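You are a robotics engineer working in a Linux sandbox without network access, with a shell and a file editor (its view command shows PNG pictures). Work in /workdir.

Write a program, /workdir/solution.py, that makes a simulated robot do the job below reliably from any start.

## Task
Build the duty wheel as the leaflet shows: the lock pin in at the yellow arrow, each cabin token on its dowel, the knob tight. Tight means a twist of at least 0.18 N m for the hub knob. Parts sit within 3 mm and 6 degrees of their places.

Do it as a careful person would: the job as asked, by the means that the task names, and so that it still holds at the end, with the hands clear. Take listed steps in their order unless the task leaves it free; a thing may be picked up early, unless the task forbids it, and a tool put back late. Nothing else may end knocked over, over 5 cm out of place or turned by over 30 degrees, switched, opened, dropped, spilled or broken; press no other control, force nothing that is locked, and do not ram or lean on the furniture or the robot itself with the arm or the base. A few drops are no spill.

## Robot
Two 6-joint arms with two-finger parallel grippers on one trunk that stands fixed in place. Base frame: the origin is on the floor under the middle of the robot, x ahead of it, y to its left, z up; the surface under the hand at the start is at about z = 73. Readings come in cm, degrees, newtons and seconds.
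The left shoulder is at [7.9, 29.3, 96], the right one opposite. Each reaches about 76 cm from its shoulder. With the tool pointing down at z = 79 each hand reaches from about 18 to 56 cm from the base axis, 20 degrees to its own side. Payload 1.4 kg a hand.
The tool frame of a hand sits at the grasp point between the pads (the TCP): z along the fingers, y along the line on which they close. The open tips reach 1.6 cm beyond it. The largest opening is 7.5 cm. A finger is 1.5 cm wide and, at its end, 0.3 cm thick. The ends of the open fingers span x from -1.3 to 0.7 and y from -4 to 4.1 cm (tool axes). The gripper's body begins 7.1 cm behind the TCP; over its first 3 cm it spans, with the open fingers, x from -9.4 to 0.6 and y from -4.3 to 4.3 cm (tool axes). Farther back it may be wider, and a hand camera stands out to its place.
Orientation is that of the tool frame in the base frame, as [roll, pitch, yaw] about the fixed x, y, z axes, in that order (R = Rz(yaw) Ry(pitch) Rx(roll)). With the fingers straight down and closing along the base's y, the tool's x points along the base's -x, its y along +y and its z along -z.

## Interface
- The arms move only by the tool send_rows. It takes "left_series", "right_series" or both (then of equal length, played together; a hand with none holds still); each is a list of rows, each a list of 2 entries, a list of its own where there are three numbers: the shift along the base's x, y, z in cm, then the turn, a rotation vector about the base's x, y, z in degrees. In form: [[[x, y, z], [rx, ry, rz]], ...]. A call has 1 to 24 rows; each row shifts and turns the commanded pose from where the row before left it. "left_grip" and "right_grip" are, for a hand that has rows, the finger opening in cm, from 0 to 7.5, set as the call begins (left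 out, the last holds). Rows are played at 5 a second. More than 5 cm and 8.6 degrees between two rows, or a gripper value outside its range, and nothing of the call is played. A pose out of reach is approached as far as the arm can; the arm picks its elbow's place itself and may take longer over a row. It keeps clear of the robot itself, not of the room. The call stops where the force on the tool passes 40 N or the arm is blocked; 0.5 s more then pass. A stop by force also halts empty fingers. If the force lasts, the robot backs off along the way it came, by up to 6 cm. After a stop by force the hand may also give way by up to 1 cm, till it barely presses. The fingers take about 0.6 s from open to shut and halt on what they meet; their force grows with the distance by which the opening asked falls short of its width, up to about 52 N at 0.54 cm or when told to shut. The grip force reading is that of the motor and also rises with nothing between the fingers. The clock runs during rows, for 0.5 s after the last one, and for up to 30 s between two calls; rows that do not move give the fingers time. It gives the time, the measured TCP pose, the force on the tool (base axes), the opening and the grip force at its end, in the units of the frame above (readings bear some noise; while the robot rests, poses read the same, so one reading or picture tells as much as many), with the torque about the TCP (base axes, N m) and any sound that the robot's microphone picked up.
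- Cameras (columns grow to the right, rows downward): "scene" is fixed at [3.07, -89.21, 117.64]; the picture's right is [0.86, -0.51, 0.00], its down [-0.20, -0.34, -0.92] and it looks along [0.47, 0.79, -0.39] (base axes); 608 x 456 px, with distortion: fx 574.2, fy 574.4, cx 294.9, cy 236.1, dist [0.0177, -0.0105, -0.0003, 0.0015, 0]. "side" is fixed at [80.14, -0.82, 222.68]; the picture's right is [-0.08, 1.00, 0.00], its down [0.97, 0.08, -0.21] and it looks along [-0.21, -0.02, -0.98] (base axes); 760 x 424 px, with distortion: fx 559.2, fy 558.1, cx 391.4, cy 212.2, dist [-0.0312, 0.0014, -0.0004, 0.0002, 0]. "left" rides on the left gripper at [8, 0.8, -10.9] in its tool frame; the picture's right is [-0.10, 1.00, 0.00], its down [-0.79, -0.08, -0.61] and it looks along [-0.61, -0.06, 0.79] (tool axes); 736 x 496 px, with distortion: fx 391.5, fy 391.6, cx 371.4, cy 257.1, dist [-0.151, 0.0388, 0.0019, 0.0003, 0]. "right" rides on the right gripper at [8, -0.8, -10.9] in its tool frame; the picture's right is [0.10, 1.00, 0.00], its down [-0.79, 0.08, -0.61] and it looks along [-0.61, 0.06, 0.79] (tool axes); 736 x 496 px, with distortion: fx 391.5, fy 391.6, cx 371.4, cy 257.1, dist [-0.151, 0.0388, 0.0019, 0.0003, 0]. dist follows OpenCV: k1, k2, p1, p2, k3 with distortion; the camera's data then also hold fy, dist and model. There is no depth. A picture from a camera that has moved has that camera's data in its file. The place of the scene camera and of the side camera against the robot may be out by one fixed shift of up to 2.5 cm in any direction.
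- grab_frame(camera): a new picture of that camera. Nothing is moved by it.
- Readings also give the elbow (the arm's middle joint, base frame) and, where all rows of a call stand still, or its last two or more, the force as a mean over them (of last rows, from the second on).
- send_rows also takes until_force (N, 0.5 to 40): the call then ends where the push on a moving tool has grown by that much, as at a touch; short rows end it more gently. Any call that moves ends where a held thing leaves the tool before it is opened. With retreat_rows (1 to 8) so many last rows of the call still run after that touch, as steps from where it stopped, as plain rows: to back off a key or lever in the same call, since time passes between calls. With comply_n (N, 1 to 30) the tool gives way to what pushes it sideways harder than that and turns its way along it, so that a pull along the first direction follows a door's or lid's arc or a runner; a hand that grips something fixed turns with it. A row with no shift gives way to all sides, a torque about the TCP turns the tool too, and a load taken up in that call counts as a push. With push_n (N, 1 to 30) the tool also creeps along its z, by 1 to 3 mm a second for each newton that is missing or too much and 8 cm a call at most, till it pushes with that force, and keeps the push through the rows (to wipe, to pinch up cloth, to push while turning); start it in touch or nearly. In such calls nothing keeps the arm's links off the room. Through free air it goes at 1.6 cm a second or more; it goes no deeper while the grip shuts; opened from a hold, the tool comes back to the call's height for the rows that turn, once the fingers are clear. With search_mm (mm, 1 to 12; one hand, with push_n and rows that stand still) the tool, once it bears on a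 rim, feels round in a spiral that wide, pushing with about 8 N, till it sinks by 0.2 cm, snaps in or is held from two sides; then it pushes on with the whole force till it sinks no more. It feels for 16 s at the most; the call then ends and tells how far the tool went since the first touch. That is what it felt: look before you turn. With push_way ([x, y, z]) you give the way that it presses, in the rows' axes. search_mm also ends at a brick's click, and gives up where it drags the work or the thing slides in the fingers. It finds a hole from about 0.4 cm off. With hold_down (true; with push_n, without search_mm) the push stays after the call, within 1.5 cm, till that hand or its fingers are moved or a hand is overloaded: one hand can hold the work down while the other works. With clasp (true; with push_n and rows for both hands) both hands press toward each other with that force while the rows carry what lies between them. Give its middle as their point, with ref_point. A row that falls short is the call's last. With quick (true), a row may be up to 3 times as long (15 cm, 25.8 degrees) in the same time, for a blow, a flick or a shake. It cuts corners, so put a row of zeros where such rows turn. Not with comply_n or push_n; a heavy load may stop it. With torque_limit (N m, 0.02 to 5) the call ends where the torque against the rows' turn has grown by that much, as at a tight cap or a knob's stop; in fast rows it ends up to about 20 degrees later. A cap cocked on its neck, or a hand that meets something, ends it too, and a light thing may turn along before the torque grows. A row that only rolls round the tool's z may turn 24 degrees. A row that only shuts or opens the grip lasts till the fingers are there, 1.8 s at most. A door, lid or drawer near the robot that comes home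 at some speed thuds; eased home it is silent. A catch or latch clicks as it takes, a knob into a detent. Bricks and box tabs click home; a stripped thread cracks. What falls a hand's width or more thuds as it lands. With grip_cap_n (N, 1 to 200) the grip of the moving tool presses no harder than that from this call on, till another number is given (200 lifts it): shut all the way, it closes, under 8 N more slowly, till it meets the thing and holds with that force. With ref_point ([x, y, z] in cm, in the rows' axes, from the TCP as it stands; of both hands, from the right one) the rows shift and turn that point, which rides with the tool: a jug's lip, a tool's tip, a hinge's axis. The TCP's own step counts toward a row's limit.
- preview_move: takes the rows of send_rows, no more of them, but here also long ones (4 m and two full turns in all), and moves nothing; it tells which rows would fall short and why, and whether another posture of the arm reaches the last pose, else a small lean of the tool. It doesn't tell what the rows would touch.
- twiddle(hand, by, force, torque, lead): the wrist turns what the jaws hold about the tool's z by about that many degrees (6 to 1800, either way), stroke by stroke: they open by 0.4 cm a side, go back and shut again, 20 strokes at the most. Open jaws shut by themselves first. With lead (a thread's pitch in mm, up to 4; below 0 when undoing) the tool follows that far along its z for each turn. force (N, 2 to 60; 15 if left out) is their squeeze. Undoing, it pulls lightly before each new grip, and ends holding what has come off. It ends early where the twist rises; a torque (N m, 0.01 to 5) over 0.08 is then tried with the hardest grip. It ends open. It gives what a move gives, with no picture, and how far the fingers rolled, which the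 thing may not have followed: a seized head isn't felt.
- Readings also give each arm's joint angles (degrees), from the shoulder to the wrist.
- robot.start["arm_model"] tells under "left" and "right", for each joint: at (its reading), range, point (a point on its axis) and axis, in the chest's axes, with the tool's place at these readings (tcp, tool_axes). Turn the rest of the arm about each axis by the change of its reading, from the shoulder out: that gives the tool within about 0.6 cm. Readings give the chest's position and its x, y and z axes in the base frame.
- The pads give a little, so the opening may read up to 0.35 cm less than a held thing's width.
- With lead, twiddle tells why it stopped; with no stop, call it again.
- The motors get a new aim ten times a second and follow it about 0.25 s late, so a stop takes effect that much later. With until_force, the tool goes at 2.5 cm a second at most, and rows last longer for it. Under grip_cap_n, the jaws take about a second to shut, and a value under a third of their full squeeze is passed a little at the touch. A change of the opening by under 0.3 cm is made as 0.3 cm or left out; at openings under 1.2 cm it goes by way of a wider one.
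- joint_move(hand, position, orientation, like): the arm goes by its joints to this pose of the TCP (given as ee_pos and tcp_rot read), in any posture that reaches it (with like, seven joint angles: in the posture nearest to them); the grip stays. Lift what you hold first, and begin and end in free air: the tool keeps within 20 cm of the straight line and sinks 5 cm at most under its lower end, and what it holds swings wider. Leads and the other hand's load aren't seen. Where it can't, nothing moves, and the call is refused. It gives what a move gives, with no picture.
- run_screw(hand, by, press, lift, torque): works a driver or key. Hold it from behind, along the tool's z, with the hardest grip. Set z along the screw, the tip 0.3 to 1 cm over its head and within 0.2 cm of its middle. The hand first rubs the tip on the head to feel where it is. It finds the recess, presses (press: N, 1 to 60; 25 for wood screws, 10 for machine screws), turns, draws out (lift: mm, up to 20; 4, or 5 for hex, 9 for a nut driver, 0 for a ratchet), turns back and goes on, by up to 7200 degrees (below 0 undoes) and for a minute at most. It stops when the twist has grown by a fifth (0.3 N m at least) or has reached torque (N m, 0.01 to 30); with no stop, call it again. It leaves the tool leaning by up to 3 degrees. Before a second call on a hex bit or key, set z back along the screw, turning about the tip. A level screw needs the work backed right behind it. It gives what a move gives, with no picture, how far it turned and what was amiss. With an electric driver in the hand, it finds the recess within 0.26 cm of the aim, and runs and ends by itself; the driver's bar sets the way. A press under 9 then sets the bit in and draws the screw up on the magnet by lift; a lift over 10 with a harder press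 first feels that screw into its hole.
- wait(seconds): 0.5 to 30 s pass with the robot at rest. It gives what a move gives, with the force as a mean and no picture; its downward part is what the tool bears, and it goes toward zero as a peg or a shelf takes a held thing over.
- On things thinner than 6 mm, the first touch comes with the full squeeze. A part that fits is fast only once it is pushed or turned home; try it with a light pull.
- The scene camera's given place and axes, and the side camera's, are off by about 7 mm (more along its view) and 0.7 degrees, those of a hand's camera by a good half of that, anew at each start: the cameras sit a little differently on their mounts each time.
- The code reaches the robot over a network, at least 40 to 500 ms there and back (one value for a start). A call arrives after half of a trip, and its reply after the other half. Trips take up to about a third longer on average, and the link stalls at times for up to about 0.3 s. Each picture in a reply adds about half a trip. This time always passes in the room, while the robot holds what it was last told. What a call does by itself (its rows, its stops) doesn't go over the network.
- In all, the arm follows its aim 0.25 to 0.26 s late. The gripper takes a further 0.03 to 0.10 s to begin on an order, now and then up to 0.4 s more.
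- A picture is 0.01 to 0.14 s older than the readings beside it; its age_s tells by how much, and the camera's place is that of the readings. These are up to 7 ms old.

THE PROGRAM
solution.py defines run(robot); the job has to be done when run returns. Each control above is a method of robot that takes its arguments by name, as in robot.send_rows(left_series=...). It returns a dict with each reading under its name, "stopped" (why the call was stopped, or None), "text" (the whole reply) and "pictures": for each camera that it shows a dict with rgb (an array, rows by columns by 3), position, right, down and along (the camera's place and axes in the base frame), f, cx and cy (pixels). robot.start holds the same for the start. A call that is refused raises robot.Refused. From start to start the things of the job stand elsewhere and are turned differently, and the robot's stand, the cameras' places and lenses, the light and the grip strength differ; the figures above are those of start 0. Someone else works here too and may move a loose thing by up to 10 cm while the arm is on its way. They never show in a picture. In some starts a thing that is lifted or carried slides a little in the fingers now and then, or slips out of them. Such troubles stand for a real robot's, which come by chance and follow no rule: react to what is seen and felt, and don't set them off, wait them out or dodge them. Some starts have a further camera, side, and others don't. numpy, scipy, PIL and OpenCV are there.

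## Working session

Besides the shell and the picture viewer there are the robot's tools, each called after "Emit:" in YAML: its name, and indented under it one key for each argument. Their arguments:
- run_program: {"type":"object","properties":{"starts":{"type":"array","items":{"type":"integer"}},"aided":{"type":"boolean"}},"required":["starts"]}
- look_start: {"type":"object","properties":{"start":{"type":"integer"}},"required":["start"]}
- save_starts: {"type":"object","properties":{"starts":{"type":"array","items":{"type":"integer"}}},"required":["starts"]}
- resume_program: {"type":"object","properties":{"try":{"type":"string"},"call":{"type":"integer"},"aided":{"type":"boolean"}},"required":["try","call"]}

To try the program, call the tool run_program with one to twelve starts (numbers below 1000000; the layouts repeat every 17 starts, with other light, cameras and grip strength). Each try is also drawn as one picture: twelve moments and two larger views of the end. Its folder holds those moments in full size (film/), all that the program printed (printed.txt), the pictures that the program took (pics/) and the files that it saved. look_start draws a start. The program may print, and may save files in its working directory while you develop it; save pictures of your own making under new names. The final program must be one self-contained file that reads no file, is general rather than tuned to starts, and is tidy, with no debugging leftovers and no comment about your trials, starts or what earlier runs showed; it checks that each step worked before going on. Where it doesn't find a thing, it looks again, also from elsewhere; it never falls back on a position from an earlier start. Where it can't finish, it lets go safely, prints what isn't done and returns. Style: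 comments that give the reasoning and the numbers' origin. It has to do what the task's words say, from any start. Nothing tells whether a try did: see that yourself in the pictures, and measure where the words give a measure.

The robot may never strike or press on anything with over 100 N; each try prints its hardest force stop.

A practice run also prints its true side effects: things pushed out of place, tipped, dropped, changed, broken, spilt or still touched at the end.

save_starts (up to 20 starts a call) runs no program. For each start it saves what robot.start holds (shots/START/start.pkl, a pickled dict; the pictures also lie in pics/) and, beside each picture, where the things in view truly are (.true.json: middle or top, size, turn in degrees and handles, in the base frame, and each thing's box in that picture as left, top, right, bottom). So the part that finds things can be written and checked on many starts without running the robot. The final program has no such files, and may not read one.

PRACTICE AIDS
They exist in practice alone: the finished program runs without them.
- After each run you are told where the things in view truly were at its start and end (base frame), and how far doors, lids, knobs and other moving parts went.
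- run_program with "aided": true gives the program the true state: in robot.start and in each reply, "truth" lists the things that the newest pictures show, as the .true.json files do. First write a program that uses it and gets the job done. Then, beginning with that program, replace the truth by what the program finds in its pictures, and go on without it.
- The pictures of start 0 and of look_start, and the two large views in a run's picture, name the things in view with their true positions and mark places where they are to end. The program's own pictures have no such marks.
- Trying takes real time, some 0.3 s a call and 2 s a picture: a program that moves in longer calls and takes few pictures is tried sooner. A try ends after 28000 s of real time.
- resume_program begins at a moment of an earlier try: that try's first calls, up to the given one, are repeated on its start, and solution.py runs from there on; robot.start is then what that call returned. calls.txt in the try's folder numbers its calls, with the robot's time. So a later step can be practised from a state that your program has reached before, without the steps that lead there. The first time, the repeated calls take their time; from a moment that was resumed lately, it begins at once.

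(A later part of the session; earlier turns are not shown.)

```bash
cd /workdir; cat src/50_calibrate.py src/60_plan.py src/70_job.py
```

```text
# -------------------------------------------------------------- calibration

PARK = {"left": np.array([10.0, 0, 100, 70, 0, 0]), "right": np.array([-15.0, 0, 100, 70, 0, 0])}
# Views of the board that spread over reach, height and wrist angle: distance, yaw, pitch.
BOARD_VIEWS = [(36, 0, 10), (31, 50, 0), (26, 0, -5), (31, -50, 0), (26, -20, 28), (36, 15, 35)]


def viewpoint(hand, target, distance, yaw=0.0, pitch=0.0):
    """Joints that show a target in the picture's upper half, clear of the fingers.

    yaw counts from the target's bearing.  Both angles give way until the pose is in reach.
    """
    sight = hand.lens_place + distance * (rot_y(-18) @ UP)
    choices = sorted(itertools.product(range(0, 61, 10), range(-30, 51, 5)), key=lambda c: c[0] + 1.5 * abs(c[1]))
    for less, more in choices:
        axes = tool_axes(bearing(hand.side, target) + np.sign(yaw) * max(abs(yaw) - less, 0), pitch + more)
        q = hand.joints_for(sight, np.asarray(target, float), axes)
        # The fingertips stay 4 cm above the stud, and the camera in front of the robot's deck.
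        if q is not None and pitch + more < 52:
            tool = Pose(*forward(hand.side, q))
            if tool.at(TIP)[2] > 83.5 and tool.at(hand.lens_place)[0] > 19:
                return q
    return None


def calibrate(hands, sightings):
    """Find each joint's offset, each camera's turn on its mount and the board's pose.

    A sighting is a hand, its readings and the board's pose in its tool frame.  The board is
    level and of known height, and all sightings of both hands have to agree on where it is.
    """
    hand, read, seen = sightings[0]
    first = Pose(*forward(hand.side, read + hand.offsets)) * seen

    def board_of(x):
        return Pose([*(first.place[:2] + x[:2]), BOARD_TOP], rot_z(first.yaw + x[2]))

    def misses(x):
        board, rows = board_of(x), []
        for hand, read, seen in sightings:
            own = x[3:].reshape(-1, 9)[hands.index(hand)]
            place, axes = forward(hand.side, read + own[:6])
            true_axes = board.axes @ seen.axes.T
            rows.append(np.r_[board.place - true_axes @ seen.place - place,
                              turn_of(true_axes @ (axes @ turn(own[6:])).T)])
        # A sighting is good to 1 mm and 0.2 degrees; joints are out by up to 3 degrees, cameras by 0.5.
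        return np.r_[(rows / np.array([0.1] * 3 + [0.2] * 3)).ravel(),
                     (x[3:].reshape(-1, 9) / ([3.0] * 6 + [0.5] * 3)).ravel()]

    x = least_squares(misses, np.zeros(3 + 9 * len(hands))).x
    solved = least_squares(misses, x, loss="soft_l1")
    for hand, own in zip(hands, solved.x[3:].reshape(-1, 9)):
        hand.offsets = own[:6]
        hand.lens_place, hand.lens_axes = turn(own[6:]) @ hand.lens_place, turn(own[6:]) @ hand.lens_axes
    return board_of(solved.x), solved.fun[:6 * len(sightings)].reshape(-1, 6)


def fixed_view(picture):
    """The view of a camera that stands in the room; good to some centimetres only."""
    u, _, vt = np.linalg.svd(np.c_[picture["right"], picture["down"], picture["along"]])
    view = View(picture, np.array(picture["position"], float), u @ vt)
    view.rgb *= table_gain(view)
    return view


# ----------------------------------------------------------------- planning

class Solid:
    """An upright prism over a convex outline: something that the hand has to keep clear of."""

    def __init__(self, corners, top, taper=0.0):
        hull = cv2.convexHull(np.float32(corners)[:, :2].copy())[:, 0].astype(float)
        sides = np.roll(hull, -1, 0) - hull
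        self.normals = sides[:, ::-1] * [1, -1] / np.linalg.norm(sides, axis=1, keepdims=True)
        self.distances = (self.normals * hull).sum(1)
        self.top, self.taper = top, taper

    def gap(self, points):
        beside = (points[:, :2] @ self.normals.T - self.distances).max(1) + self.taper * (points[:, 2] - TABLE)
        return float(np.maximum(beside, points[:, 2] - self.top).min())


def round_solid(pose, profile):
    return Solid(pose.at(lathe(profile, count=12)), pose.place[2] + profile[-1][1])


def slab(near, far, top):
    return Solid([[near, -99], [far, -99], [far, 99], [near, 99]], top)


# The deck that the arms stand on, and the arms' bases.
BODY = [slab(-20, 16.3, 84.8), slab(-20, 12.5, 100)]
# The robot itself keeps this box round the gripper out of this slab, as preview_move shows.
SHELL, DECK = np.array(list(itertools.product((-9.4, -4.4, 0.6), (-6, 0, 6), (-5, -12)))), slab(-20, 17.2, 86.8)


@functools.lru_cache(maxsize=64)
def hand_points(opening):
    """Points on fingers, gripper body and camera, in tool axes."""
    points = []
    for z in (1.7, 1.0, 0.3, -0.4, -1.1, -2.2, -3.6, -5.0, -6.5):
        thick = np.interp(-z, [-1.7, 1.04, 3.59, 4.8], [0.3, 0.8, 1.8, 2.6])
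        back = np.interp(-z, [-1.7, -1.45, 2.15, 6.5], [-0.2, -0.9, -4.1, -8])
        for x, y in ((0.5, 0), (0.5, thick), (0.25 + back / 2, 0), (0.25 + back / 2, thick), (back, 0), (back, 0.4)):
            points += [(x, s * (y + opening / 2), z) for s in (1, -1)]
    points += itertools.product((-9.4, -4.4, 0.6), (-5, -2.5, 0, 2.5, 5), (-7.1, -12))
    camera = [(2, -9.6), (4, -10.5), (6.3, -10.5), (8, -10.5), (9.7, -9.5), (11.1, -11.4), (7.7, -14)]
    return np.array(points + [(x, y, z) for x, z in camera for y in (-2.9, -1, 1, 2.9)], float)


class Grasp:
    """How a part stands in a hand that is pitched forward, and so has to be pitched to set it down."""

    # Width between the pads, opening to pass over it, and the fingertips' height over the part's foot.
    # The tips go as low as a thin part needs; on the pin they stay above the top of its holder.
    SIZES = {**{name: (4.2, 5.8, 0.35) for name in TOKENS},
             "spacer": (5.0, 6.6, 0.15), "collar": (2.8, 4.4, 0.15), "knob": (3.4, 5.0, 0.45),
             "disc": (3.2, 5.0, 1.15), "pin": (1.8, 3.6, 3.8)}

    def __init__(self, hand, name, pitch):
        self.hand, self.name, self.pitch = hand, name, pitch
        self.width, self.opening, self.height = self.SIZES[name]
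        if pitch > 50 and name == "pin":  # the camera then hangs below the fingertips
            self.height += 0.6
        up = self.axes(0).T @ UP
        # The part's axis crosses the middle of the pad's end; the more the hand is pitched, the
        # nearer that has to be to the corner which then hangs lowest.
        through = TIP + [-0.2 + 0.012 * min(pitch, 47), 0, 0]
        self.foot = through - up * (((through - FINGER) @ up).max() + self.height)
        self.held = None  # the part's pose in the tool frame, while it is in the fingers
        self.measured = False  # whether that pose has been seen since the fingers shut
        self.origin = None  # where and at what yaw it was picked up

    def axes(self, yaw):
        return tool_axes(yaw, self.pitch)

    @property
    def rise(self):
        """Height from which the open fingers come down, clear of the part's top while they still sway."""
        return max(HEIGHT[self.name] - self.height + 1.3, 2.5)

    def stance(self, place, yaw, solids, opening, rise):
        """Cost of holding the part at this place with the hand at this yaw; infinite if it cannot."""
        axes = self.axes(yaw)
        low = self.hand.joints_for(self.foot, place, axes)
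        if low is None or self.hand.joints_for(self.foot, place + rise * UP, axes) is None:
            return np.inf
        points = (hand_points(opening) - self.foot) @ axes.T + place
        # What is behind the fingers gets 0.7 cm more room, for it sways more and is not seen.
        points[:, 2] -= 0.7 * (hand_points(opening)[:, 2] < -4)
        room = min(solid.gap(points) for solid in solids)
        if room < 0.05 or points[:, 2].min() < TABLE - 0.3:
            return np.inf
        if DECK.gap(Pose(*forward(self.hand.side, low - self.hand.offsets)).at(SHELL)) < 0:
            return np.inf
        near_limit = np.maximum(8 - np.minimum(low - Q_LOW, Q_HIGH - low), 0).sum()
        stretch = max(62 - low[2], 0) / 20  # a straight arm aims worse
        aside = wrap(yaw - bearing(self.hand.side, place)) / 70
        return aside ** 2 + 3 * max(1 - room, 0) ** 2 + 0.04 * near_limit + stretch ** 2

    def stances(self, place, solids, opening, rise):
        """Cost and yaw of all stances that serve, cheapest first."""
        yaws = bearing(self.hand.side, place) + np.r_[-100:101:10, -15:16:10]
        costs = [self.stance(place, yaw, solids, opening, rise) for yaw in yaws]
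        return sorted((cost, yaw) for cost, yaw in zip(costs, yaws) if cost < np.inf)


# Leaning back gets the camera clear of the deck; leaning forward adds reach, until it would touch the table.
PITCHES = (-30, -15, 0, 8, 15, 20, 25, 30, 35, 40, 44, 47, 50, 54, 57, 60, 63)


# ------------------------------------------------------------------ the job

ORDER = ["spacer", "disc", "pin", *TOKENS, "collar", "knob"]
# Over the board's top: where each part's foot ends, and the top of the peg or hole that takes it.
SEAT = {**{name: 1.7 for name in TOKENS}, "spacer": 0.0, "disc": 0.9, "pin": -0.9, "collar": 3.3, "knob": 4.1}
ENTRY = {**{name: 2.58 for name in TOKENS}, "spacer": 5.05, "disc": 5.05, "pin": 1.7, "collar": 5.05, "knob": 5.05}
STEP = 4.0  # where the stud's threaded end widens into its shank
# Spots (x, y) and yaws for the hand cameras, chosen so that their pictures together cover the table.
SWEEP = {"left": [(34, 22, 60), (46, 42, 60), (66, 30, 0), (34, 26, 0), (46, 14, -60), (46, 42, -90)],
         "right": [(66, -30, 60), (46, -42, 60), (46, -30, -60), (26, -30, -60), (50, -42, -90)]}


class Table:
    """What is known of the things on the table, and the looking that keeps it up to date."""

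    def __init__(self, robot):
        self.robot = robot
        self.hands = [Hand(robot, "left"), Hand(robot, "right")]
        self.board, self.lost = None, False
        self.disc = Pose([0, 0, SEAT["disc"]])  # in the board's frame, once it is on the stud
        self.loose, self.built, self.dropped = {}, [], set()
        self.leaflet = None
        self.bare = np.zeros(GRID.shape[:2], bool)

    # ---- the first look round

    def survey(self):
        rough = find_board(fixed_view(self.robot.grab_frame(camera="scene")["pictures"]["scene"]))
        middle = rough.place if rough else np.array([50, 0, BOARD_TOP])  # else look straight ahead
        shots, sightings = [], []
        self.hands[1].glide(PARK["right"])
        for hand in self.hands:
            places = [(middle, *angles) for angles in BOARD_VIEWS]
            places += [([x, y, TABLE], 40, yaw) for x, y, yaw in SWEEP[hand.side]]
            own = []
            for q in (viewpoint(hand, *place) for place in places):
                if q is not None:
                    hand.glide(q)
                    own.append(hand.look())
            hand.glide(PARK[hand.side])
            hand.find_lens([view.picture for view in own])
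            hand.gain = hand.gain * np.median([table_gain(view) for view in own], axis=0)
            board = None
            for view in own:
                shots.append((hand, view.picture, view.read))
                view = hand.view_of(view.picture, view.read)
                seen = fit_board(view, board) if board else search_board(view)
                if seen and seen.share > 0.8 and seen.count > 200:
                    board = seen
                    sightings.append((hand, view.read, view.tool.inverse() * seen))
            if sum(entry[0] is hand for entry in sightings) < 3:
                raise Trouble(f"the {hand.side} camera did not find the board")
        self.board, misses = calibrate(self.hands, sightings)
        trace("calibration", len(misses), (misses * ([0.1] * 3 + [0.2] * 3)).std(0), self.board.place, self.board.yaw)
        views = [hand.view_of(picture, read + hand.offsets) for hand, picture, read in shots]
        for name in ORDER:
            self.note_best(name, views)
        self.map_table(views)

    def note_best(self, name, views):
        """Believe the clearest and nearest sight of a part."""
        found = [(pose.score - 0.002 * norm(pose.place - view.place), pose) for view in views
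                 for pose in self.spot(view, name)]
        if found:
            self.loose[name] = max(found, key=lambda entry: entry[0])[1]
        return bool(found)

    def spot(self, view, name):
        """Clear sights of a part; shadows, print and other things of its colour score 0.6 at most."""
        found = []
        for level in (TABLE, BOARD_TOP, BOARD_TOP + SEAT["blue"])[:3 if name in self.dropped else 1]:
            poses = [spot_disc(view, level)] if name == "disc" else spot_parts(view, name, level)
            found += [pose for pose in poses if pose and pose.score > 0.72 and self.level_at(pose.place) == level]
        return sorted(found, key=lambda pose: -pose.score)

    def level_at(self, place):
        across = self.board.local(place)[:2]
        if "disc" in self.built and norm(across) < 10:
            return BOARD_TOP + SEAT["blue"]
        return BOARD_TOP if np.abs(across).max() < 15 else TABLE

    def refresh(self, view):
        """Someone may have moved the loose parts: note those that are now seen elsewhere nearby."""
        for name, last in self.loose.items():
            for pose in self.spot(view, name)[:1]:
                if 2 < norm((pose.place - last.place)[:2]) < 16 and norm(pose.place - view.place) < 45:
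                    trace("moved", name, last.place, pose.place)
                    self.loose[name] = pose

    def search(self, name, near):
        """Look for a part round the given place, then over the whole table."""
        spots = []
        if near is not None:
            hand = self.nearest_first(near)[0]
            rounds = [(0, 0, 0), (-8, 0, 0), (8, 0, 0), (0, 0, 70), (0, 0, -70)]
            spots += [(hand, [near[0] + x, near[1] + y, TABLE], 34, yaw) for x, y, yaw in rounds]
        for hand in self.hands[::-1 if name in ("disc", "pin") else 1]:
            spots += [(hand, [x, y, TABLE], 40, yaw) for x, y, yaw in SWEEP[hand.side]]
            spots += [(hand, self.board.place, 34, yaw) for yaw in (50, -50)]
        for hand, *spot in spots:
            view = self.overlook(hand, *spot)
            if view:
                keep("search " + name, view)
                self.refresh(view)
                if self.note_best(name, [view]):
                    return
        raise Trouble(f"the {name} is nowhere to be seen")

    def map_table(self, views):
        """Where the table is bare, and where the leaflet stands: the largest white patch beside the board."""
        count, paper, table = np.zeros((3, *GRID.shape[:2]))
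        for view in views:
            white, seen = view.plan(view.mask("paper"), TABLE)
            count += seen
            paper += seen * white
            table += seen * view.plan(view.mask("table"), TABLE)[0]
        self.bare = table > 0.5 * count + 0.1
        white = (paper > 0.4 * count + 0.1) & (table < 0.2 * count)
        white &= np.linalg.norm(GRID[..., :2] - self.board.place[:2], axis=-1) < 45
        if "disc" in self.loose:
            white &= np.linalg.norm(GRID[..., :2] - self.loose["disc"].place[:2], axis=-1) > 12
        _, labels, stats, _ = cv2.connectedComponentsWithStats(
            cv2.morphologyEx(np.uint8(white), cv2.MORPH_OPEN, np.ones((3, 3))))
        if len(stats) > 1:
            cells = GRID[labels == 1 + stats[1:, cv2.CC_STAT_AREA].argmax()]
            self.leaflet = Solid(cells, TABLE + 27, taper=0.3)  # it leans back

    def clear_spots(self, name):
        """Bare places in easy reach where a part can be set down for a new grip."""
        radius = PROFILE[name][0][0] + 2.5
        size = 2 * int(radius / CELL) + 1
        bare = cv2.erode(np.uint8(self.bare), cv2.getStructuringElement(cv2.MORPH_ELLIPSE, (size, size)))
        places = GRID[::4, ::4][bare[::4, ::4] > 0] + TABLE * UP
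        solids = [solid for solid in self.solids(name) if solid not in BODY]
        places = [place for place in places if place[0] > 26 and min(solid.gap(place[None] - UP) for solid in solids) > 0
                  and np.abs(self.board.local(place)[:2]).max() > 15 + radius
                  and all(norm(place - pose.place) > radius + PROFILE[other][0][0] + 1
                          for other, pose in self.loose.items() if other != name)]
        spots = []
        for place in sorted(places, key=lambda place: max(norm(place - shoulder) for shoulder in SHOULDER.values())):
            if all(norm(place - other) > 7 for other in spots):
                spots.append(place)
        return spots[:8]

    # ---- the wheel as it grows

    def seat(self, name):
        """Where a part's foot belongs, in the board's frame."""
        middle = self.disc.at(dowel_of(name)) if name in TOKENS else self.disc.at(LOCK) if name == "pin" else (0, 0)
        return np.array([middle[0], middle[1], SEAT[name]])

    def solids(self, but=None):
        corners = self.board.at([[x, y, 0] for x in (-15, 15) for y in (-15, 15)])
        solids = BODY + [Solid(corners, BOARD_TOP - 0.3)] + [self.leaflet] * (self.leaflet is not None)
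        if but not in ("spacer", "disc", "collar", "knob"):
            solids.append(round_solid(self.board, STUD))
        poses = {**self.loose, **{name: self.board * Pose(self.seat(name)) for name in self.built}}
        for name, pose in poses.items():
            if name == "disc":
                solids += [round_solid(pose, HUB)] * (but not in ("disc", "collar"))
                solids += [round_solid(pose, [(10, 0.5)])] * (but != "disc")
            elif name != but:
                solids.append(round_solid(pose, PROFILE[name]))
        return solids

    def wheel_marks(self, view, pose):
        """Marks of the board and marks of the disc with its tokens, each less those that nearer things hide."""
        hidden, upper = np.zeros_like(view.hidden), []
        parts = {name: PROFILE[name] for name in self.built}
        if "disc" in parts:
            del parts["spacer"]
            parts["disc"] = HUB + [(0.4, 4.15)]  # with the stud
        for name in sorted(parts, key=lambda name: norm(pose.at(self.seat(name)) - view.place)):
            seat = Pose(self.seat(name))
            if name in TOKENS:
                upper += [marks.moved(seat).without(view, pose, hidden) for marks in part_marks(view, pose * seat, name)]
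            if name == "disc":
                upper += [marks.moved(self.disc).without(view, pose, hidden) for marks in hub_marks(view, pose * self.disc)]
            hidden = np.maximum(hidden, grown(silhouette(view, pose * seat, parts[name]), 3))
        if "disc" in parts:
            disc = pose * self.disc
            upper += [marks.moved(self.disc).without(view, pose, hidden)
                      for marks in mounted_rim_marks(view, disc) + face_marks(view, disc)]
            hidden = np.maximum(hidden, grown(silhouette(view, disc, PROFILE["disc"]), 3))
        return [marks.without(view, pose, hidden) for marks in board_marks(view, pose)], upper

    def locate(self, view, covered=None, touched=False):
        """Fit the wheel to a view.  In the pose returned, seat() gives the true places of pegs and holes."""
        pose = board = fit(view, self.board, lambda pose: sum(self.wheel_marks(view, pose), []),
                           [0.6, 0.6, 0.25, 0.4, 0.4, 1.5], (14, 9, 6, 4, 2.5, 2), covered)
        if "disc" in self.built:  # it has two degrees of play on the pin, and tips by three under a touch
            pose = fit(view, board, lambda pose: self.wheel_marks(view, pose)[1],
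                       [0.2] * 3 + [2] * 3 if touched else [0.1, 0.1, 0.05, 0.2, 0.2, 2], (18, 12, 8, 5, 3, 2), covered)
        keep("wheel", view, pose)
        if pose.share < 0.5 or pose.count < 30:
            self.lost = True
            raise Trouble("the board is not where it was")
        if board.share > 0.7:
            self.board = Pose([*board.place[:2], BOARD_TOP], rot_z(board.yaw))
        return pose

    def overlook(self, hand, place, distance, yaw=0.0):
        """A view of a place from a comfortable distance; None if this hand cannot get one."""
        q = viewpoint(hand, place, distance, yaw)
        if q is None:
            return None
        self.give_way_to(hand)
        self.travel(hand, q)
        return hand.look()

    def find_wheel(self):
        """Look for the board anew, from farther off."""
        for distance, yaw in ((36, 0), (34, 50), (34, -50), (44, 0)):
            for hand in self.nearest_first(self.board.place):
                view = self.overlook(hand, self.board.place, distance, yaw)
                pose = view and search_board(view, None if "disc" not in self.built else view.mask("cream"))
                if pose and pose.count > 100:
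                    self.board = Pose([*pose.place[:2], BOARD_TOP], rot_z(pose.yaw))
                    self.lost = False
                    return
        raise Trouble("the board is nowhere to be seen")

    # ---- getting about

    def nearest_first(self, place):
        return sorted(self.hands, key=lambda hand: norm(place - SHOULDER[hand.side]))

    def park(self, hand):
        if np.abs(hand.q - PARK[hand.side]).max() > 8:
            self.travel(hand, PARK[hand.side])

    def travel(self, hand, q, opening=None, load=None, but=None):
        """Glide to q, by way of poses drawn up toward the parked one if the straight way is not clear."""
        points = hand_points(max(hand.opening, opening or 0))
        if load is not None:
            points = np.vstack([points, load])
        solids = self.solids(but) + [slab(0, 99, TABLE + 2.8)]  # with the pin's holder, which is not looked for

        def room(path):
            return min(solid.gap(Pose(*forward(hand.side, q)).at(points)) for q in path for solid in solids)

        def drawn_up(q, share):
            return q + share * (PARK[hand.side] - q) * [0, 1, 1, 1, 1, 0]

        wanted, paths = min(2.0, room([hand.q, q]) - 0.3), []
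        for share in (0, 0.12, 0.25, 0.5, 1):
            stops = [hand.q, drawn_up(hand.q, share), drawn_up(q, share), q] if share else [hand.q, q]
            path = [step for a, b in zip(stops, stops[1:]) for step in joint_path(hand.side, a, b)]
            paths.append((room(path), path))
            if paths[-1][0] > wanted:
                break
        hand.follow(max(paths, key=lambda entry: entry[0])[1], opening)

    def give_way_to(self, hand):
        self.park(self.hands[1 - self.hands.index(hand)])
```

```bash
cd /workdir; sed -n 1,290p src/80_work.py
```

```text
class Job(Table):
    """Picking parts up and putting them on the wheel."""

    def __init__(self, robot):
        super().__init__(robot)
        self.grasp = None  # the one in use
        self.failures = []  # the grasps that came to nothing
        self.near = None  # where the part in work was last
        self.aligned = self.tight = False
        self.knob_height = None

    # ---- planning

    def grasps(self, name):
        """All grasps of a part with their costs.  Upright is best; the more like a failed one, the worse."""
        for hand, pitch in itertools.product(self.hands, PITCHES):
            failed = sum(0.4 + 0.6 * (abs(grasp.pitch - pitch) < 6) for grasp in self.failures
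                         if grasp.name == name and grasp.hand is hand)
            yield abs(pitch) / 30 + max(failed - 1, 0), Grasp(hand, name, pitch)

    def routes(self, name, start, end):
        """Cost, grasp and the two yaws of each way to take a part from one place to another."""
        solids = self.solids(name)
        for cost, grasp in self.grasps(name):
            takes = grasp.stances(start, solids, grasp.opening, grasp.rise)
            puts = grasp.stances(end, solids, grasp.width + 1.1, ENTRY[name] - SEAT[name] + 2) if takes else []
            for (take, take_yaw), (put, put_yaw) in itertools.product(takes, puts):
                yield cost + take + put, grasp, take_yaw, put_yaw

    def plan(self, name):
        """The best route to the part's seat, or else to a clear spot from which there is a good one.

        Returns the route and that spot.
        """
        start, seat = self.loose[name], self.board.at(self.seat(name))

        def cost(route):
            # The disc is best turned to the arrow on its way; what is left has to be turned on the stud.
            return route[0] + (name == "disc") * abs(wrap(start.yaw + route[3] - route[2] - self.board.yaw)) / 60

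        def best(a, b):
            return min(self.routes(name, a, b), key=cost, default=(np.inf,))

        direct = best(start.place, seat)
        options = [(direct[0], direct, None)]
        if direct[0] > 4.5:
            for spot in self.clear_spots(name):
                first = best(start.place, spot)
                if first[0] < np.inf:
                    options.append((0.5 * first[0] + best(spot, seat)[0] + 2.5, first, spot))
        total, route, spot = min(options, key=lambda option: option[0])
        if total == np.inf:
            raise Trouble(f"no hand can get at the {name}")
        return route, spot

    def above(self, hand, point, place, axes, rise):
        """Joints for a pose so high over a place, drawn back toward the shoulder as far as reach demands."""
        back = rot_z(bearing(hand.side, place)) @ [-1, 0, 0]
        for distance in np.arange(0, 8, 0.5):
            q = hand.joints_for(point, place + rise * UP + distance * back, axes)
            if q is not None:
                return q
        raise Trouble(f"the {hand.side} hand cannot get over its work")

    # ---- taking and leaving

    def lift(self, hand, point, straight, rise):
        """Take a point of the tool straight up until clear, then on to the whole rise."""
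        place, axes = hand.pose.at(point), hand.pose.axes
        path = [hand.reach(point, place + height * UP, axes) for height in np.arange(0.3, straight + 0.5, 0.8)]
        end = self.above(hand, point, place, axes, max(rise, straight + 1))
        hand.follow(path + joint_path(hand.side, path[-1], end)[1:])

    def sight(self, view, name, leeway):
        """A loose part where it was last seen, give or take the leeway, or else wherever it now is nearby."""
        guess = self.loose.pop(name)
        if name == "disc":
            pose = fit_disc(view, guess, (leeway, leeway, 0.2, 0.4, 0.4, 4))
            pose.score = pose.share
        else:
            pose = fit_part(view, guess, name, leeway, (20, 12, 7, 4, 2.5, 2))
        if pose.score < 0.72:
            nearby = [other for other in self.spot(view, name) if norm(other.place - guess.place) < 16]
            pose = nearby[0] if nearby else pose
        keep(f"{name} {pose.score:.2f}", view, pose)
        if pose.score < 0.42 and pose.share < 0.75:  # the hand's own shadow can leave nothing but the outline
            raise Trouble(f"the {name} is not where it was")
        self.loose[name] = pose
        return pose

    def approach(self, grasp, yaw, opening):
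        """Come over a part and look at it; False if it or a neighbour has been moved since the plan was made."""
        hand, name = grasp.hand, grasp.name
        self.give_way_to(hand)
        self.travel(hand, self.above(hand, grasp.foot, self.loose[name].place, grasp.axes(yaw), 6.5), opening)
        before = dict(self.loose)
        view = hand.look()
        self.refresh(view)
        part = self.sight(view, name, 1.0)
        trace("far", part.place, part.score)
        return all(norm(pose.place - before[other].place) < 2 for other, pose in self.loose.items()
                   if norm(pose.place - part.place) < 18)

    def pick(self, grasp, yaw):
        hand, name, axes = grasp.hand, grasp.name, grasp.axes(yaw)
        part = self.loose[name]
        for height, slack in ((0.7, 0), (0, 1), (0, 1), (0, 1), (0, 1.3), (0, 1.3), (0, 1.7), (0, 2.2)):
            hand.lower(grasp.foot, part.place + height * UP, axes, grasp.rise - height)
            last, part = part, self.sight(hand.look(), name, 0.4)
            if norm(part.place - last.place) > 1.2:
                raise Trouble(f"the {name} has been moved")
            miss = (part.place - hand.pose.at(grasp.foot)) @ rot_z(yaw)
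            trace("near", part.place, part.score, "miss", miss + height * UP, "J3 %.0f" % hand.q[2])
            if (np.abs(miss) < slack * np.array([0.22, 0.3, 0.17])).all():
                break
            if height or -0.6 < miss[2] < grasp.height - 0.05:  # the tips touch neither table nor part
                hand.learn()
        else:
            raise Trouble(f"the fingers do not get round the {name}")
        if not hand.shut(grasp.width, 45):
            raise Trouble(f"the fingers missed the {name}")
        grasp.held, grasp.origin = hand.pose.inverse() * part, (part.place, yaw)
        grasp.held.place[1] = 0
        del self.loose[name]
        self.lift(grasp.hand, grasp.foot, 3 if name == "pin" else 1.5, 6)
        self.feel(grasp)

    def feel(self, grasp):
        """The fingers go on closing when a part has slipped out of them."""
        if grasp.hand.opening < grasp.width - 0.6:
            raise Trouble(f"the {grasp.name} has slipped out")

    def release(self, grasp):
        """Take the push off first, or the hand would spring on as it lets go."""
        grasp.hand.grip(None, 2)
        grasp.hand.grip(grasp.width + 1.1, 4)
        grasp.held = None
        self.lift(grasp.hand, grasp.foot, grasp.rise - 1, 6)

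    def carry(self, grasp, place, yaw, rise):
        load = grasp.held.at(lathe(PROFILE[grasp.name] + SHANK * (grasp.name == "pin"), count=24))
        self.travel(grasp.hand, self.above(grasp.hand, grasp.held.place, place, grasp.axes(yaw), rise), load=load)

    def see_held(self, grasp, view, covered=None):
        """Measure how the part sits in the fingers; returns its pose in this view."""
        name, local, last = grasp.name, view.within(view.tool), grasp.held
        self.feel(grasp)

        def refit(slide, swing, reach):
            # The pads centre and square the part, but it can slide along them and swing about their axis.
            leeway = [slide, slide / 4, slide, 3 * slide, swing, 3 * slide]
            return fit(local, last, lambda pose: part_marks(local, pose, name), leeway,
                       [r for r in (30, 16, 9, 6, 4, 2.5, 2) if r <= reach], covered)

        def merit(pose):
            # A wide search may catch an edge or a shadow behind the part, so the farther it leads, the better it has to do.
            return pose.share - 0.35 * norm(pose.place - last.place) - 0.03 * angle_between(pose.axes[:, 2], last.axes[:, 2])

        if name == "disc":
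            best = fit_disc(local, last, [0.3] * 3 + [2, 2, 3])
        else:
            best = max((refit(0.25, swing, reach) for swing in (0.05, 4) for reach in (4, 9, 16, 30)), key=merit)
            if grasp.measured:  # it seldom moves, and shadows near the seat would only blur what is known
                still = refit(1e-3, 1e-3, 2)
                best = best if merit(best) > still.share + 0.15 else still
        keep(f"held {best.share:.2f} {best.count}", view, best)
        grasp.held, grasp.measured = best, best.share > 0.8 or grasp.measured
        trace("  held", grasp.held.place - grasp.foot, "up", turn_of(turn_onto(grasp.axes(0).T @ UP, grasp.held.axes[:, 2]))[:2], best.share, best.count)
        return view.tool * best

    def set_down(self, grasp, spot, yaw):
        hand, name = grasp.hand, grasp.name
        self.carry(grasp, spot, yaw, 5)
        view = hand.look()
        part = self.see_held(grasp, view)
        axes = turn_onto(part.axes[:, 2], UP) @ view.tool.axes
        hand.rehearse(grasp.held.place, spot, axes)
        hand.lower(grasp.held.place, spot, axes, 2.5, 0.3)
        self.loose[name] = Pose([*hand.pose.at(grasp.held.place)[:2], spot[2]], rot_z((hand.pose * grasp.held).yaw))
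        self.release(grasp)
        self.sight(hand.look(), name, 0.5)

    def draw_near(self, name):
        """Drag a part that lies at the end of the arm's reach, with the shut fingertips pressed on its top."""
        part = self.loose[name]
        hand = self.nearest_first(part.place)[0]
        yaw, outer = bearing(hand.side, part.place), 1 if hand.side == "left" else -1
        # Rolled a quarter turn, the hand has its camera beside it instead of below, and reaches 4 cm farther.
        axes, tip = tool_axes(yaw, 52) @ rot_z(90 * outer), np.array([0.1, -0.3 * outer, 1.7])
        inward = rot_z(yaw) @ [-1, 0, 0]
        self.give_way_to(hand)
        self.travel(hand, self.above(hand, tip, part.place + 3 * inward, axes, 8), 3.0)
        top = self.sight(hand.look(), name, 1.0).place + HEIGHT[name] * UP
        places = [top + inward * distance for distance in np.arange(0, PROFILE[name][-1][0] - 0.3, 0.2)]
        place = next((place for place in places if hand.joints_for(tip, place, axes) is not None), None)
        if place is None:
            raise Trouble(f"the {name} is out of reach")
        hand.shut(0, 20)
        hand.rehearse(tip, place, axes)
        keep("drag", hand.look())
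        hand.lower(tip, place, axes, 2.5, 1.2)  # the arm gives 3 N for each centimetre
        keep("drag", hand.look())
        trace("drag", hand.pose.at(tip) - place, hand.reply[hand.side + "_ft_force"], hand.q)
        hand.follow([hand.reach(tip, place - 1.2 * UP + distance * inward, axes) for distance in 7 * eased(10)])
        keep("drag", hand.look())
        trace("drag", hand.pose.at(tip) - place, hand.reply[hand.side + "_ft_force"], hand.q)
        self.loose[name] = Pose(part.place + 6.5 * inward, part.axes)
        self.lift(hand, tip, 1, 6)

    # ---- putting on

    def lookalikes(self, view, name):
        """The stretch of the picture where a part shows no edge, because a like colour lies behind it."""
        covered = np.zeros_like(view.hidden)
        if name == "pin":
            covered += silhouette(view, self.board * self.disc, [(1.3, 0.5), (1.3, 0.9)], LOCK[:2])
        for other in set(LOOKALIKES.get(name, ())) & set(self.built):
            covered += silhouette(view, self.board * Pose(self.seat(other)), PROFILE[other])
        return grown(covered, 4)

    def aim(self, grasp, wheel=None, touched=True):
        """One look at part and wheel: the wheel's pose, the part's foot on it, and tool axes that set it upright."""
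        view = grasp.hand.look()
        part = self.see_held(grasp, view, self.lookalikes(view, grasp.name))
        if wheel is None:
            wheel = self.locate(view, grown(silhouette(view, part, PROFILE[grasp.name]), 4), touched)
        trace("  at", (wheel.local(part.place) - self.seat(grasp.name)) @ wheel.axes.T, "lean", angle_between(part.axes[:, 2], wheel.axes[:, 2]),
              "wheel", wheel.place, wheel.lean, wheel.share, wheel.count, "F", grasp.hand.reply[grasp.hand.side + "_ft_force"], "J3 %.0f" % grasp.hand.q[2])
        return wheel, wheel.local(part.place), turn_onto(part.axes[:, 2], wheel.axes[:, 2]) @ view.tool.axes

    def enter(self, grasp, yaw, known=None):
        """Try the way down in the air until it ends true, then go on down it.

        A part that lands on the rim only rests there lightly, and is tried again a little aside.
        """
        hand, name = grasp.hand, grasp.name
        entry = np.r_[self.seat(name)[:2], ENTRY[name]]
        self.carry(grasp, self.board.at(entry), yaw, 2.8)
        wheel, foot, axes = self.aim(grasp, known, False)
        # The knob sinks by only 0.22 cm, so it is first set on the stud off centre, to see how high that reads.
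        rim, drop, tries = (0, 0.11, [0.5 * grasp.axes(yaw)[:, 1], *TRIES]) if name == "knob" else (entry[2], 0.4, TRIES)
        for shift in tries:
            for _ in range(4):
                hand.rehearse(grasp.held.place, wheel.at(entry + shift), axes)
                wheel, foot, axes = self.aim(grasp, known, False)
                if norm((foot - entry - shift)[:2]) < 0.2 and abs(foot[2] - entry[2] - 0.7) < 0.35:
                    break
            hand.lower(grasp.held.place, wheel.at(entry + shift), axes, 2.5, 0.7 if name == "knob" else 1.0)
            foot = self.aim(grasp, known)[1]
            if foot[2] < rim - drop:
                return wheel, foot[2], axes
            rim = max(rim, min(foot[2], entry[2] + 0.15))
            trace("MISSED")
        raise Trouble(f"the {name} did not go in")

    def put_on(self, grasp, yaw, known=None):
        """Enter the part and press it home, rocking it where it catches on the stud's step or a hole's rim."""
        hand, name = grasp.hand, grasp.name
        wheel, height, axes = self.enter(grasp, yaw, known)
        middle, last, stuck = self.seat(name) * [1, 1, 0], np.inf, 0
        while height > SEAT[name] + 0.3 and name != "knob":
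            if height < last - 0.25:
                goal = max(height - (1.2 if height > STEP - 0.4 else 4), SEAT[name] - 0.4)
                hand.slide(grasp.held.place, wheel.at(middle + goal * UP), axes, step=0.7)
            elif stuck < 8:
                stuck += 1
                trace("ROCK")
                place, across = wheel.at(middle + (height - 0.8 - 0.12 * stuck) * UP), rot_z(50 * stuck) * 0.3
                hand.follow([hand.reach(grasp.held.place, place + across @ way, axes) for way in ROCKING])
            else:
                raise Trouble(f"the {name} does not go home")
            last = height
            height = self.aim(grasp, known)[1][2]
        turned = wrap((hand.pose * grasp.held).yaw - wheel.yaw)
        self.release(grasp)
        return turned

    def seated(self, view, name):
        """Whether the view shows the part in its place; the knob may be anywhere along its thread."""
        wheel = self.locate(view)
        seat = self.seat(name) + (0.7 * UP if name == "knob" and not self.tight else 0)
        part = fit_part(view, wheel * Pose(seat), name, 0.3, covered=self.lookalikes(view, name))
        keep(f"done {part.score:.2f}", view, part)
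        miss = wheel.local(part.place) - seat
        trace("done", name, miss, part.score, part.share, "ray", (part.place - view.place) / norm(part.place - view.place))
        return part.score > 0.5 and norm(miss[:2]) < 0.3 and abs(miss[2]) < 0.3

    def check(self, hand, name):
```

```bash
cd /workdir; sed -n 291,540p src/80_work.py
```

```text
        """Confirm a part that was just let go; if in doubt, look again from elsewhere."""
        if self.seated(hand.look(), name):
            return
        for yaw in (0, 50, -50):
            view = self.overlook(hand, self.board.at(self.seat(name)), 24, yaw)
            if view and self.seated(view, name):
                return
        self.built.remove(name)
        self.dropped.add(name)
        raise Trouble(f"the {name} did not stay in its place")

    # ---- the disc

    def measure_disc(self, view):
        """Fit board and disc each by itself, to learn how the disc is turned on its stud."""
        reaches = (14, 9, 6, 4, 2.5, 2)
        rough = fit(view, self.board * self.disc, lambda pose: mounted_rim_marks(view, pose), [0.5, 0.5, 0.3, 0.5, 0.5, 1], (25, 12, 6))
        disc = fit(view, rough * self.disc.inverse(), lambda pose: self.wheel_marks(view, pose)[1], [0.5, 0.5, 0.3, 0.5, 0.5, 3], reaches)
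        board = fit(view, Pose(disc.place, self.board.axes), lambda pose: self.wheel_marks(view, pose)[0],
                    [0.15, 0.15, 0.25, 0.4, 0.4, 1.5], reaches)
        keep("disc", view, disc, board)
        seen = board.inverse() * disc * self.disc
        trace("disc", seen.place, seen.yaw, seen.lean, disc.share, disc.count, board.share, board.count, board.spread)
        if min(disc.share, board.share) < 0.6 or norm(seen.place - SEAT["disc"] * UP) > 0.6:
            raise Trouble("the disc is not down on its stud")
        self.board = Pose([*board.place[:2], BOARD_TOP], rot_z(board.yaw))
        self.disc = Pose(SEAT["disc"] * UP, rot_z(seen.yaw))
        return board * seen

    def twisting_stance(self, name):
        """The grasp that can turn a part on the stud through the widest angle, and its least and greatest yaw."""
        place, solids = self.board.at(self.seat(name)), self.solids(name)
        options = []
        for cost, grasp in self.grasps(name):
            yaws = sorted(yaw for cost, yaw in grasp.stances(place, solids, grasp.opening, grasp.rise) if cost < 2.4)
            for run in np.split(yaws, np.flatnonzero(np.diff(yaws) > 11) + 1):
                if len(run) > 4:
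                    options.append((min(run[-1] - run[0], 150) - 30 * cost, grasp, run[0], run[-1]))
        if not options:
            raise Trouble(f"no hand can turn the {name}")
        return max(options, key=lambda option: option[0])[1:]

    def turn_disc(self):
        grasp, low, high = self.twisting_stance("disc")
        self.grasp, hand = grasp, grasp.hand
        self.give_way_to(hand)
        for _ in range(8):
            by = float(np.clip(-self.disc.yaw, low - high, high - low))
            yaw = (low + high - by) / 2
            place = self.board.at(self.seat("disc"))
            self.travel(hand, self.above(hand, grasp.foot, place, grasp.axes(yaw), 7), grasp.opening, but="disc")
            disc = self.measure_disc(hand.look())
            self.aligned = abs(self.disc.yaw) < 0.7
            if self.aligned:
                return
            by = float(np.clip(-self.disc.yaw, low - high, high - low))
            hand.lower(grasp.foot, disc.place + 0.2 * UP, grasp.axes(yaw), 4.2)
            hand.learn()
            if not hand.shut(grasp.width, 20):
                raise Trouble("the fingers missed the hub")
            start = hand.pose
            hand.twist(grasp.foot, start.at(grasp.foot), start.axes, by, step=5)
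            turned = turn_of(hand.pose.axes @ start.axes.T)[2]
            trace("turned", by, turned)
            self.disc = Pose(self.disc.place, rot_z(turned) @ self.disc.axes)
            self.release(grasp)
        raise Trouble("the red hole does not come to the arrow")

    # ---- the knob

    def see_knob(self, hand, height):
        """The knob's foot and its height over the board, from between the open fingers."""
        view = hand.look()
        wheel = self.locate(view)
        knob = fit_part(view, wheel * Pose(height * UP), "knob", 0.3, covered=self.lookalikes(view, "knob"))
        keep(f"knob {knob.score:.2f}", view, knob)
        foot = wheel.local(knob.place)
        trace("knob", foot, knob.score, knob.share, "board", self.board.place, self.board.yaw)
        if knob.share < 0.5 or norm(foot[:2]) > 0.5:
            self.check(hand, "knob")
            raise Trouble("the knob was lost from sight")
        return wheel.at(foot[2] * UP), foot[2]

    def screw_knob(self):
        """Run the knob down its thread stroke by stroke, then tighten it.

        The grip serves as a slip clutch.  At 8 N it lets go at some 0.15 N m, far too little to turn
        the board along; at 28 N it passes 0.4 N m, twice what is asked.
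        """
        grasp, low, high = self.twisting_stance("knob")
        self.grasp, hand = grasp, grasp.hand
        stroke, middle = min(high - low, 180), (low + high) / 2
        point = grasp.foot - 0.25 * grasp.axes(0).T @ UP  # a little higher than for carrying, well clear of the hub
        first = grasp.axes(middle + stroke / 2)
        trace("screw", hand.side, grasp.pitch, low, high)
        self.give_way_to(hand)
        self.travel(hand, self.above(hand, point, self.board.at(4.8 * UP), first, 4.5), 5.4, but="knob")
        place, height = self.see_knob(hand, self.knob_height)
        hand.lower(point, place, first, 3.2)
        # What the hand misses by at the start of a stroke, and how far the knob seems to move in the
        # course of one: that is the error left in the arm's calibration, and the stroke follows it.
        lead, drift, swung = np.zeros(3), np.zeros(3), False
        for count in range(int(3600 / stroke)):  # the knob needs six turns
            place, self.knob_height = self.see_knob(hand, self.knob_height)
            miss = place - hand.pose.at(point)
            trace("   miss", miss)
            lead += 0.7 * miss * swung
            if norm(miss * [1, 1, 0.6]) > 0.55:
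                hand.lower(point, place, first, 3.2)
                hand.learn()
            if not hand.shut(grasp.width, 8):
                raise Trouble("the fingers missed the knob")
            swung = True
            sink = THREAD * stroke / 360 * UP
            hand.twist(point, place, first, -stroke, drift - sink)
            trace("   stroke", drift, hand.pose.at(point) - place, "F", hand.reply[hand.side + "_ft_force"], "T", hand.reply[hand.side + "_wrist_torque"], hand.reply[hand.side + "_grasp_force"])
            hand.grip(5.4, 2)
            if count < 2:
                drift = (self.see_knob(hand, self.knob_height)[0] - place) * [1, 1, 0]
            self.knob_height -= sink[2] * (self.knob_height > SEAT["knob"])
            if self.knob_height > SEAT["knob"] + 0.1:
                hand.twist(point, place + drift, rot_z(-stroke) @ first, stroke, lead - drift - sink)
            elif self.tighten(grasp, point, place + drift / 2, grasp.axes(middle + 15)):
                self.tight = True
                self.release(grasp)
                return self.check(hand, "knob")
            else:
                hand.twist(point, place + drift / 2, grasp.axes(middle - 5), stroke / 2 + 5, lead - drift / 2 - sink)
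        raise Trouble("the knob does not come tight")

    def tighten(self, grasp, point, place, axes):
        """A short turn with a firm grip; True if the twist then shows that the knob is tight."""
        hand = grasp.hand
        start = hand.pose
        hand.twist(point, start.at(point), start.axes, turn_of(axes @ start.axes.T)[2], place - start.at(point))
        if not hand.shut(grasp.width, 28):
            raise Trouble("the fingers missed the knob")
        for turned, by in ((0, -20), (-20, -10)):  # the twist rises by 0.02 N m a degree
            hand.twist(point, place, rot_z(turned) @ axes, by, step=2.5)
            twist = hand.reply[hand.side + "_wrist_torque"][2]
            trace("   TWIST", hand.reply[hand.side + "_wrist_torque"], "lag", turn_of(hand.pose.axes @ (rot_z(turned + by) @ axes).T), hand.reply[hand.side + "_grasp_force"])
            if twist < 0.22 and not turned:  # friction alone reads up to 0.1
                break
        if twist < 0.3:
            hand.grip(5.4, 3)
        return twist >= 0.3

    # ---- the steps in their order

    def add(self, name):
        """Take the part one step toward its seat."""
        if name not in self.loose:
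            self.search(name, self.near)
        self.near = self.loose[name].place
        # Beyond 66 cm the elbow would be too straight to aim well; the pin would topple if it were dragged.
        if name != "pin" and min(norm((self.near - shoulder)[:2]) for shoulder in SHOULDER.values()) > 66:
            trace("=====", name, "DRAG")
            return self.draw_near(name)
        route, spot = self.plan(name)
        cost, grasp, take_yaw, put_yaw = route
        self.grasp, hand, known = grasp, grasp.hand, None
        trace("=====", name, cost, hand.side, grasp.pitch, take_yaw, put_yaw, spot)
        if name == "disc" and spot is None:
            # The disc will hide the board from this hand's camera, so the way down is tried without it.
            self.give_way_to(hand)
            place = self.board.at(ENTRY[name] * UP)
            self.travel(hand, self.above(hand, grasp.foot, place, grasp.axes(put_yaw), 2.7), grasp.opening)
            hand.rehearse(grasp.foot, place, grasp.axes(put_yaw))
            known = self.locate(hand.look())
        if not self.approach(grasp, take_yaw, grasp.opening):
            return
        self.pick(grasp, take_yaw)
        if spot is not None:
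            return self.set_down(grasp, spot, put_yaw)
        turned = self.put_on(grasp, put_yaw, known)
        self.built.append(name)
        self.knob_height = 4.8
        if name == "disc":
            self.disc = Pose(SEAT[name] * UP, rot_z(turned))
            self.measure_disc(hand.look())
        else:
            self.check(hand, name)

    def recover(self):
        """Get the hand clear and empty after a step has gone wrong."""
        grasp, self.grasp = self.grasp, None
        if grasp is not None:
            hand, name = grasp.hand, grasp.name
            self.failures.append(grasp)
            self.aligned &= name != "pin"
            holding = grasp.held is not None and hand.opening > grasp.width - 0.6
            if not holding:
                if grasp.held is not None:
                    self.near, grasp.held = hand.pose.at(grasp.foot), None
                    self.dropped.add(name)
                hand.grip(grasp.opening)
            foot = hand.pose.at(grasp.foot)
            on_stud = norm(self.board.local(foot)[:2]) < 3
            self.lift(grasp.hand, grasp.foot, max(BOARD_TOP + 5.5 - foot[2], 0.5) if on_stud else 3, 5)
            if holding:
                self.grasp = grasp
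                self.set_down(grasp, *grasp.origin)
        for hand in self.hands:
            if hand.astray:
                self.park(hand)
                hand.regain()
        if self.lost:
            self.find_wheel()

    def next_step(self):
        """What the leaflet asks for next, in words and as a call; None when the wheel is built."""
        for name in ORDER:
            if name == "pin" and name not in self.built and not self.aligned:
                return "turn the red hole to the arrow", self.turn_disc
            if name not in self.built:
                return f"put on the {name}", functools.partial(self.add, name)
        return None if self.tight else ("tighten the knob", self.screw_knob)

    def build(self):
        attempts, mend = collections.Counter(), False
        while step := self.next_step():
            words, action = step
            attempts[words] += 1
            if attempts[words] > 9:
                raise Trouble(f"nine attempts to {words} have failed")
            try:
                if mend:
                    self.recover()
                mend, self.grasp = False, None
                checkpoint(self, f"{words.split()[0]}_{words.split()[-1]}{attempts[words]}")
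                action()
            except Trouble as trouble:
                trace("TROUBLE", trouble)
                mend = True


THREAD = 0.125  # the knob sinks by so many cm a turn
# Sideways shifts (cm) of the tries to enter a part.  Its chamfer takes up 0.14, so rings 0.17 apart leave no gap.
TRIES = [rot_z(angle) @ [radius, 0, 0] for radius, angles in
         ((0, (0, 0)), (0.17, (0, 180, 60, 240, 120, 300)), (0.34, range(0, 360, 40))) for angle in angles]
ROCKING = [np.array([x, y, 0]) for x, y in ((0, 0), (1, 0), (1, 0), (0, 0), (-1, 0), (-1, 0), (0, 0),
                                            (0, 1), (0, 1), (0, 0), (0, -1), (0, -1), (0, 0))]
```

```bash
cd /workdir; ls runs/028_start39 runs/028_start50; for n in 39 48 42 49 50 45; do echo "== $n"; grep -E "=====|TROUBLE|GIVE|moved|calib|FINISH" runs/028_start$n/trace.txt | cut -c1-150 | tail -22; done
```

```text
runs/028_start39:
calls.txt
film
film.png
pics
printed.txt
solution.py
state_put_spacer1.pkl
state_put_spacer2.pkl
state_put_spacer3.pkl
state_put_spacer4.pkl
state_put_spacer5.pkl
state_put_spacer6.pkl
state_put_spacer7.pkl
state_put_spacer8.pkl
state_put_spacer9.pkl
trace.txt

runs/028_start50:
calls.txt
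dbg
film
film.png
pics
printed.txt
solution.py
state_put_blue1.pkl
state_put_disc1.pkl
state_put_pin1.pkl
state_put_spacer1.pkl
state_put_yellow1.pkl
state_put_yellow2.pkl
state_put_yellow3.pkl
state_put_yellow4.pkl
state_put_yellow5.pkl
state_put_yellow6.pkl
state_put_yellow7.pkl
state_put_yellow8.pkl
state_put_yellow9.pkl
state_turn_arrow1.pkl
trace.txt
== 39
[50 89s] calibration 18 [0.12 0.14 0.12 0.21 0.23 0.17] [50.81  7.95 74.4 ] -89.41
[50 89s] TROUBLE no hand can get at the spacer
[50 89s] TROUBLE no hand can get at the spacer
[50 89s] TROUBLE no hand can get at the spacer
[50 89s] TROUBLE no hand can get at the spacer
[50 89s] TROUBLE no hand can get at the spacer
[50 89s] TROUBLE no hand can get at the spacer
[50 89s] TROUBLE no hand can get at the spacer
[50 89s] TROUBLE no hand can get at the spacer
[50 89s] TROUBLE no hand can get at the spacer
[50 89s] GIVE UP nine attempts to put on the spacer have failed
== 48
[50 94s] calibration 11 [0.11 0.17 0.1  0.18 0.24 0.18] [53.99 -6.12 74.4 ] -90.19
[50 94s] TROUBLE no hand can get at the spacer
[50 94s] TROUBLE no hand can get at the spacer
[50 94s] TROUBLE no hand can get at the spacer
[50 94s] TROUBLE no hand can get at the spacer
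[50 94s] TROUBLE no hand can get at the spacer
[50 94s] TROUBLE no hand can get at the spacer
[50 94s] TROUBLE no hand can get at the spacer
[50 94s] TROUBLE no hand can get at the spacer
[50 94s] TROUBLE no hand can get at the spacer
[50 94s] GIVE UP nine attempts to put on the spacer have failed
== 42
[50 82s] calibration 12 [0.06 0.08 0.13 0.08 0.16 0.17] [49.57 -2.81 74.4 ] -91.42
[50 82s] ===== spacer 1.53 left 20 -10.53 -36.98 None
[78 133s] ===== disc 0.91 right 15 -44.78 61.82 None
[132 227s] ===== pin 1.47 right 44 2.70 27.27 None
[154 264s] ===== blue 0.51 left -15 1.78 -46.27 [28.  7. 73.]
[171 300s] ===== blue 1.08 right 20 59.39 25.74 None
[190 336s] ===== yellow 1.39 left 30 -14.80 -42.28 None
[209 371s] ===== red 1.27 left 15 56.01 -43.71 None
[231 412s] ===== green 0.84 right 15 74.14 38.70 None
[254 456s] ===== purple 0.77 left 15 21.65 -30.87 None
[275 495s] TROUBLE no hand can get at the orange
[275 495s] TROUBLE no hand can get at the orange
[275 495s] TROUBLE no hand can get at the orange
[275 495s] TROUBLE no hand can get at the orange
[275 495s] TROUBLE no hand can get at the orange
[275 495s] TROUBLE no hand can get at the orange
[275 495s] TROUBLE no hand can get at the orange
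[275 495s] TROUBLE no hand can get at the orange
[275 495s] TROUBLE no hand can get at the orange
[275 495s] GIVE UP nine attempts to put on the orange have failed
== 49
[50 81s] ===== spacer 2.24 right 0 50.92 -31.65 None
[76 131s] ===== disc 1.36 right 0 -64.79 88.39 None
[115 204s] ===== pin 1.65 right 47 8.16 14.31 None
[137 240s] ===== blue 0.85 right 15 53.79 12.36 None
[157 277s] ===== yellow 2.78 left 50 -26.22 -39.03 None
[164 292s] TROUBLE the yellow is not where it was
[168 298s] ===== yellow 3.57 left 47 -20.68 -49.03 None
[192 340s] ===== red 1.66 left 40 -12.14 -50.39 None
[214 381s] ===== green 1.15 right 25 41.57 24.82 None
[235 421s] ===== purple 1.49 left 35 6.67 -39.26 None
[254 456s] ===== orange 2.30 left 50 -34.50 -39.43 None
[260 467s] TROUBLE the orange is not where it was
[264 473s] moved knob [59.84 18.86 72.74] [57.63 19.41 71.59]
[264 473s] TROUBLE no hand can get at the orange
[264 473s] TROUBLE no hand can get at the orange
[264 473s] TROUBLE no hand can get at the orange
[264 473s] TROUBLE no hand can get at the orange
[264 473s] TROUBLE no hand can get at the orange
[264 473s] TROUBLE no hand can get at the orange
[264 473s] TROUBLE no hand can get at the orange
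[264 473s] TROUBLE no hand can get at the orange
[264 473s] GIVE UP nine attempts to put on the orange have failed
== 50
[50 84s] calibration 16 [0.1  0.15 0.17 0.39 0.29 0.23] [ 37.61 -16.28  74.4 ] 96.70
[50 84s] ===== spacer 3.55 left 44 -27.73 -55.67 None
[74 132s] ===== disc 0.65 right 0 10.20 -17.14 None
[119 219s] ===== pin 1.35 right 35 8.03 59.26 None
[141 259s] ===== blue 0.96 left 15 -5.53 -89.51 None
[174 324s] TROUBLE no hand can get at the yellow
[174 324s] TROUBLE no hand can get at the yellow
[174 324s] TROUBLE no hand can get at the yellow
[174 324s] TROUBLE no hand can get at the yellow
[174 324s] TROUBLE no hand can get at the yellow
[174 324s] TROUBLE no hand can get at the yellow
[174 324s] TROUBLE no hand can get at the yellow
[174 324s] TROUBLE no hand can get at the yellow
[174 324s] TROUBLE no hand can get at the yellow
[174 324s] GIVE UP nine attempts to put on the yellow have failed
== 45
[50 92s] calibration 14 [0.21 0.17 0.16 0.21 0.18 0.18] [57.61 -4.03 74.4 ] -87.06
[50 92s] ===== spacer 1.81 right 30 50.47 26.71 None
[74 142s] ===== disc 1.12 right 30 -36.78 36.54 None
[119 225s] TROUBLE no hand can get at the pin
[119 225s] TROUBLE no hand can get at the pin
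[119 225s] TROUBLE no hand can get at the pin
[119 225s] TROUBLE no hand can get at the pin
[119 225s] TROUBLE no hand can get at the pin
[119 225s] TROUBLE no hand can get at the pin
[119 225s] TROUBLE no hand can get at the pin
[119 225s] TROUBLE no hand can get at the pin
[119 225s] TROUBLE no hand can get at the pin
[119 225s] GIVE UP nine attempts to put on the pin have failed
```

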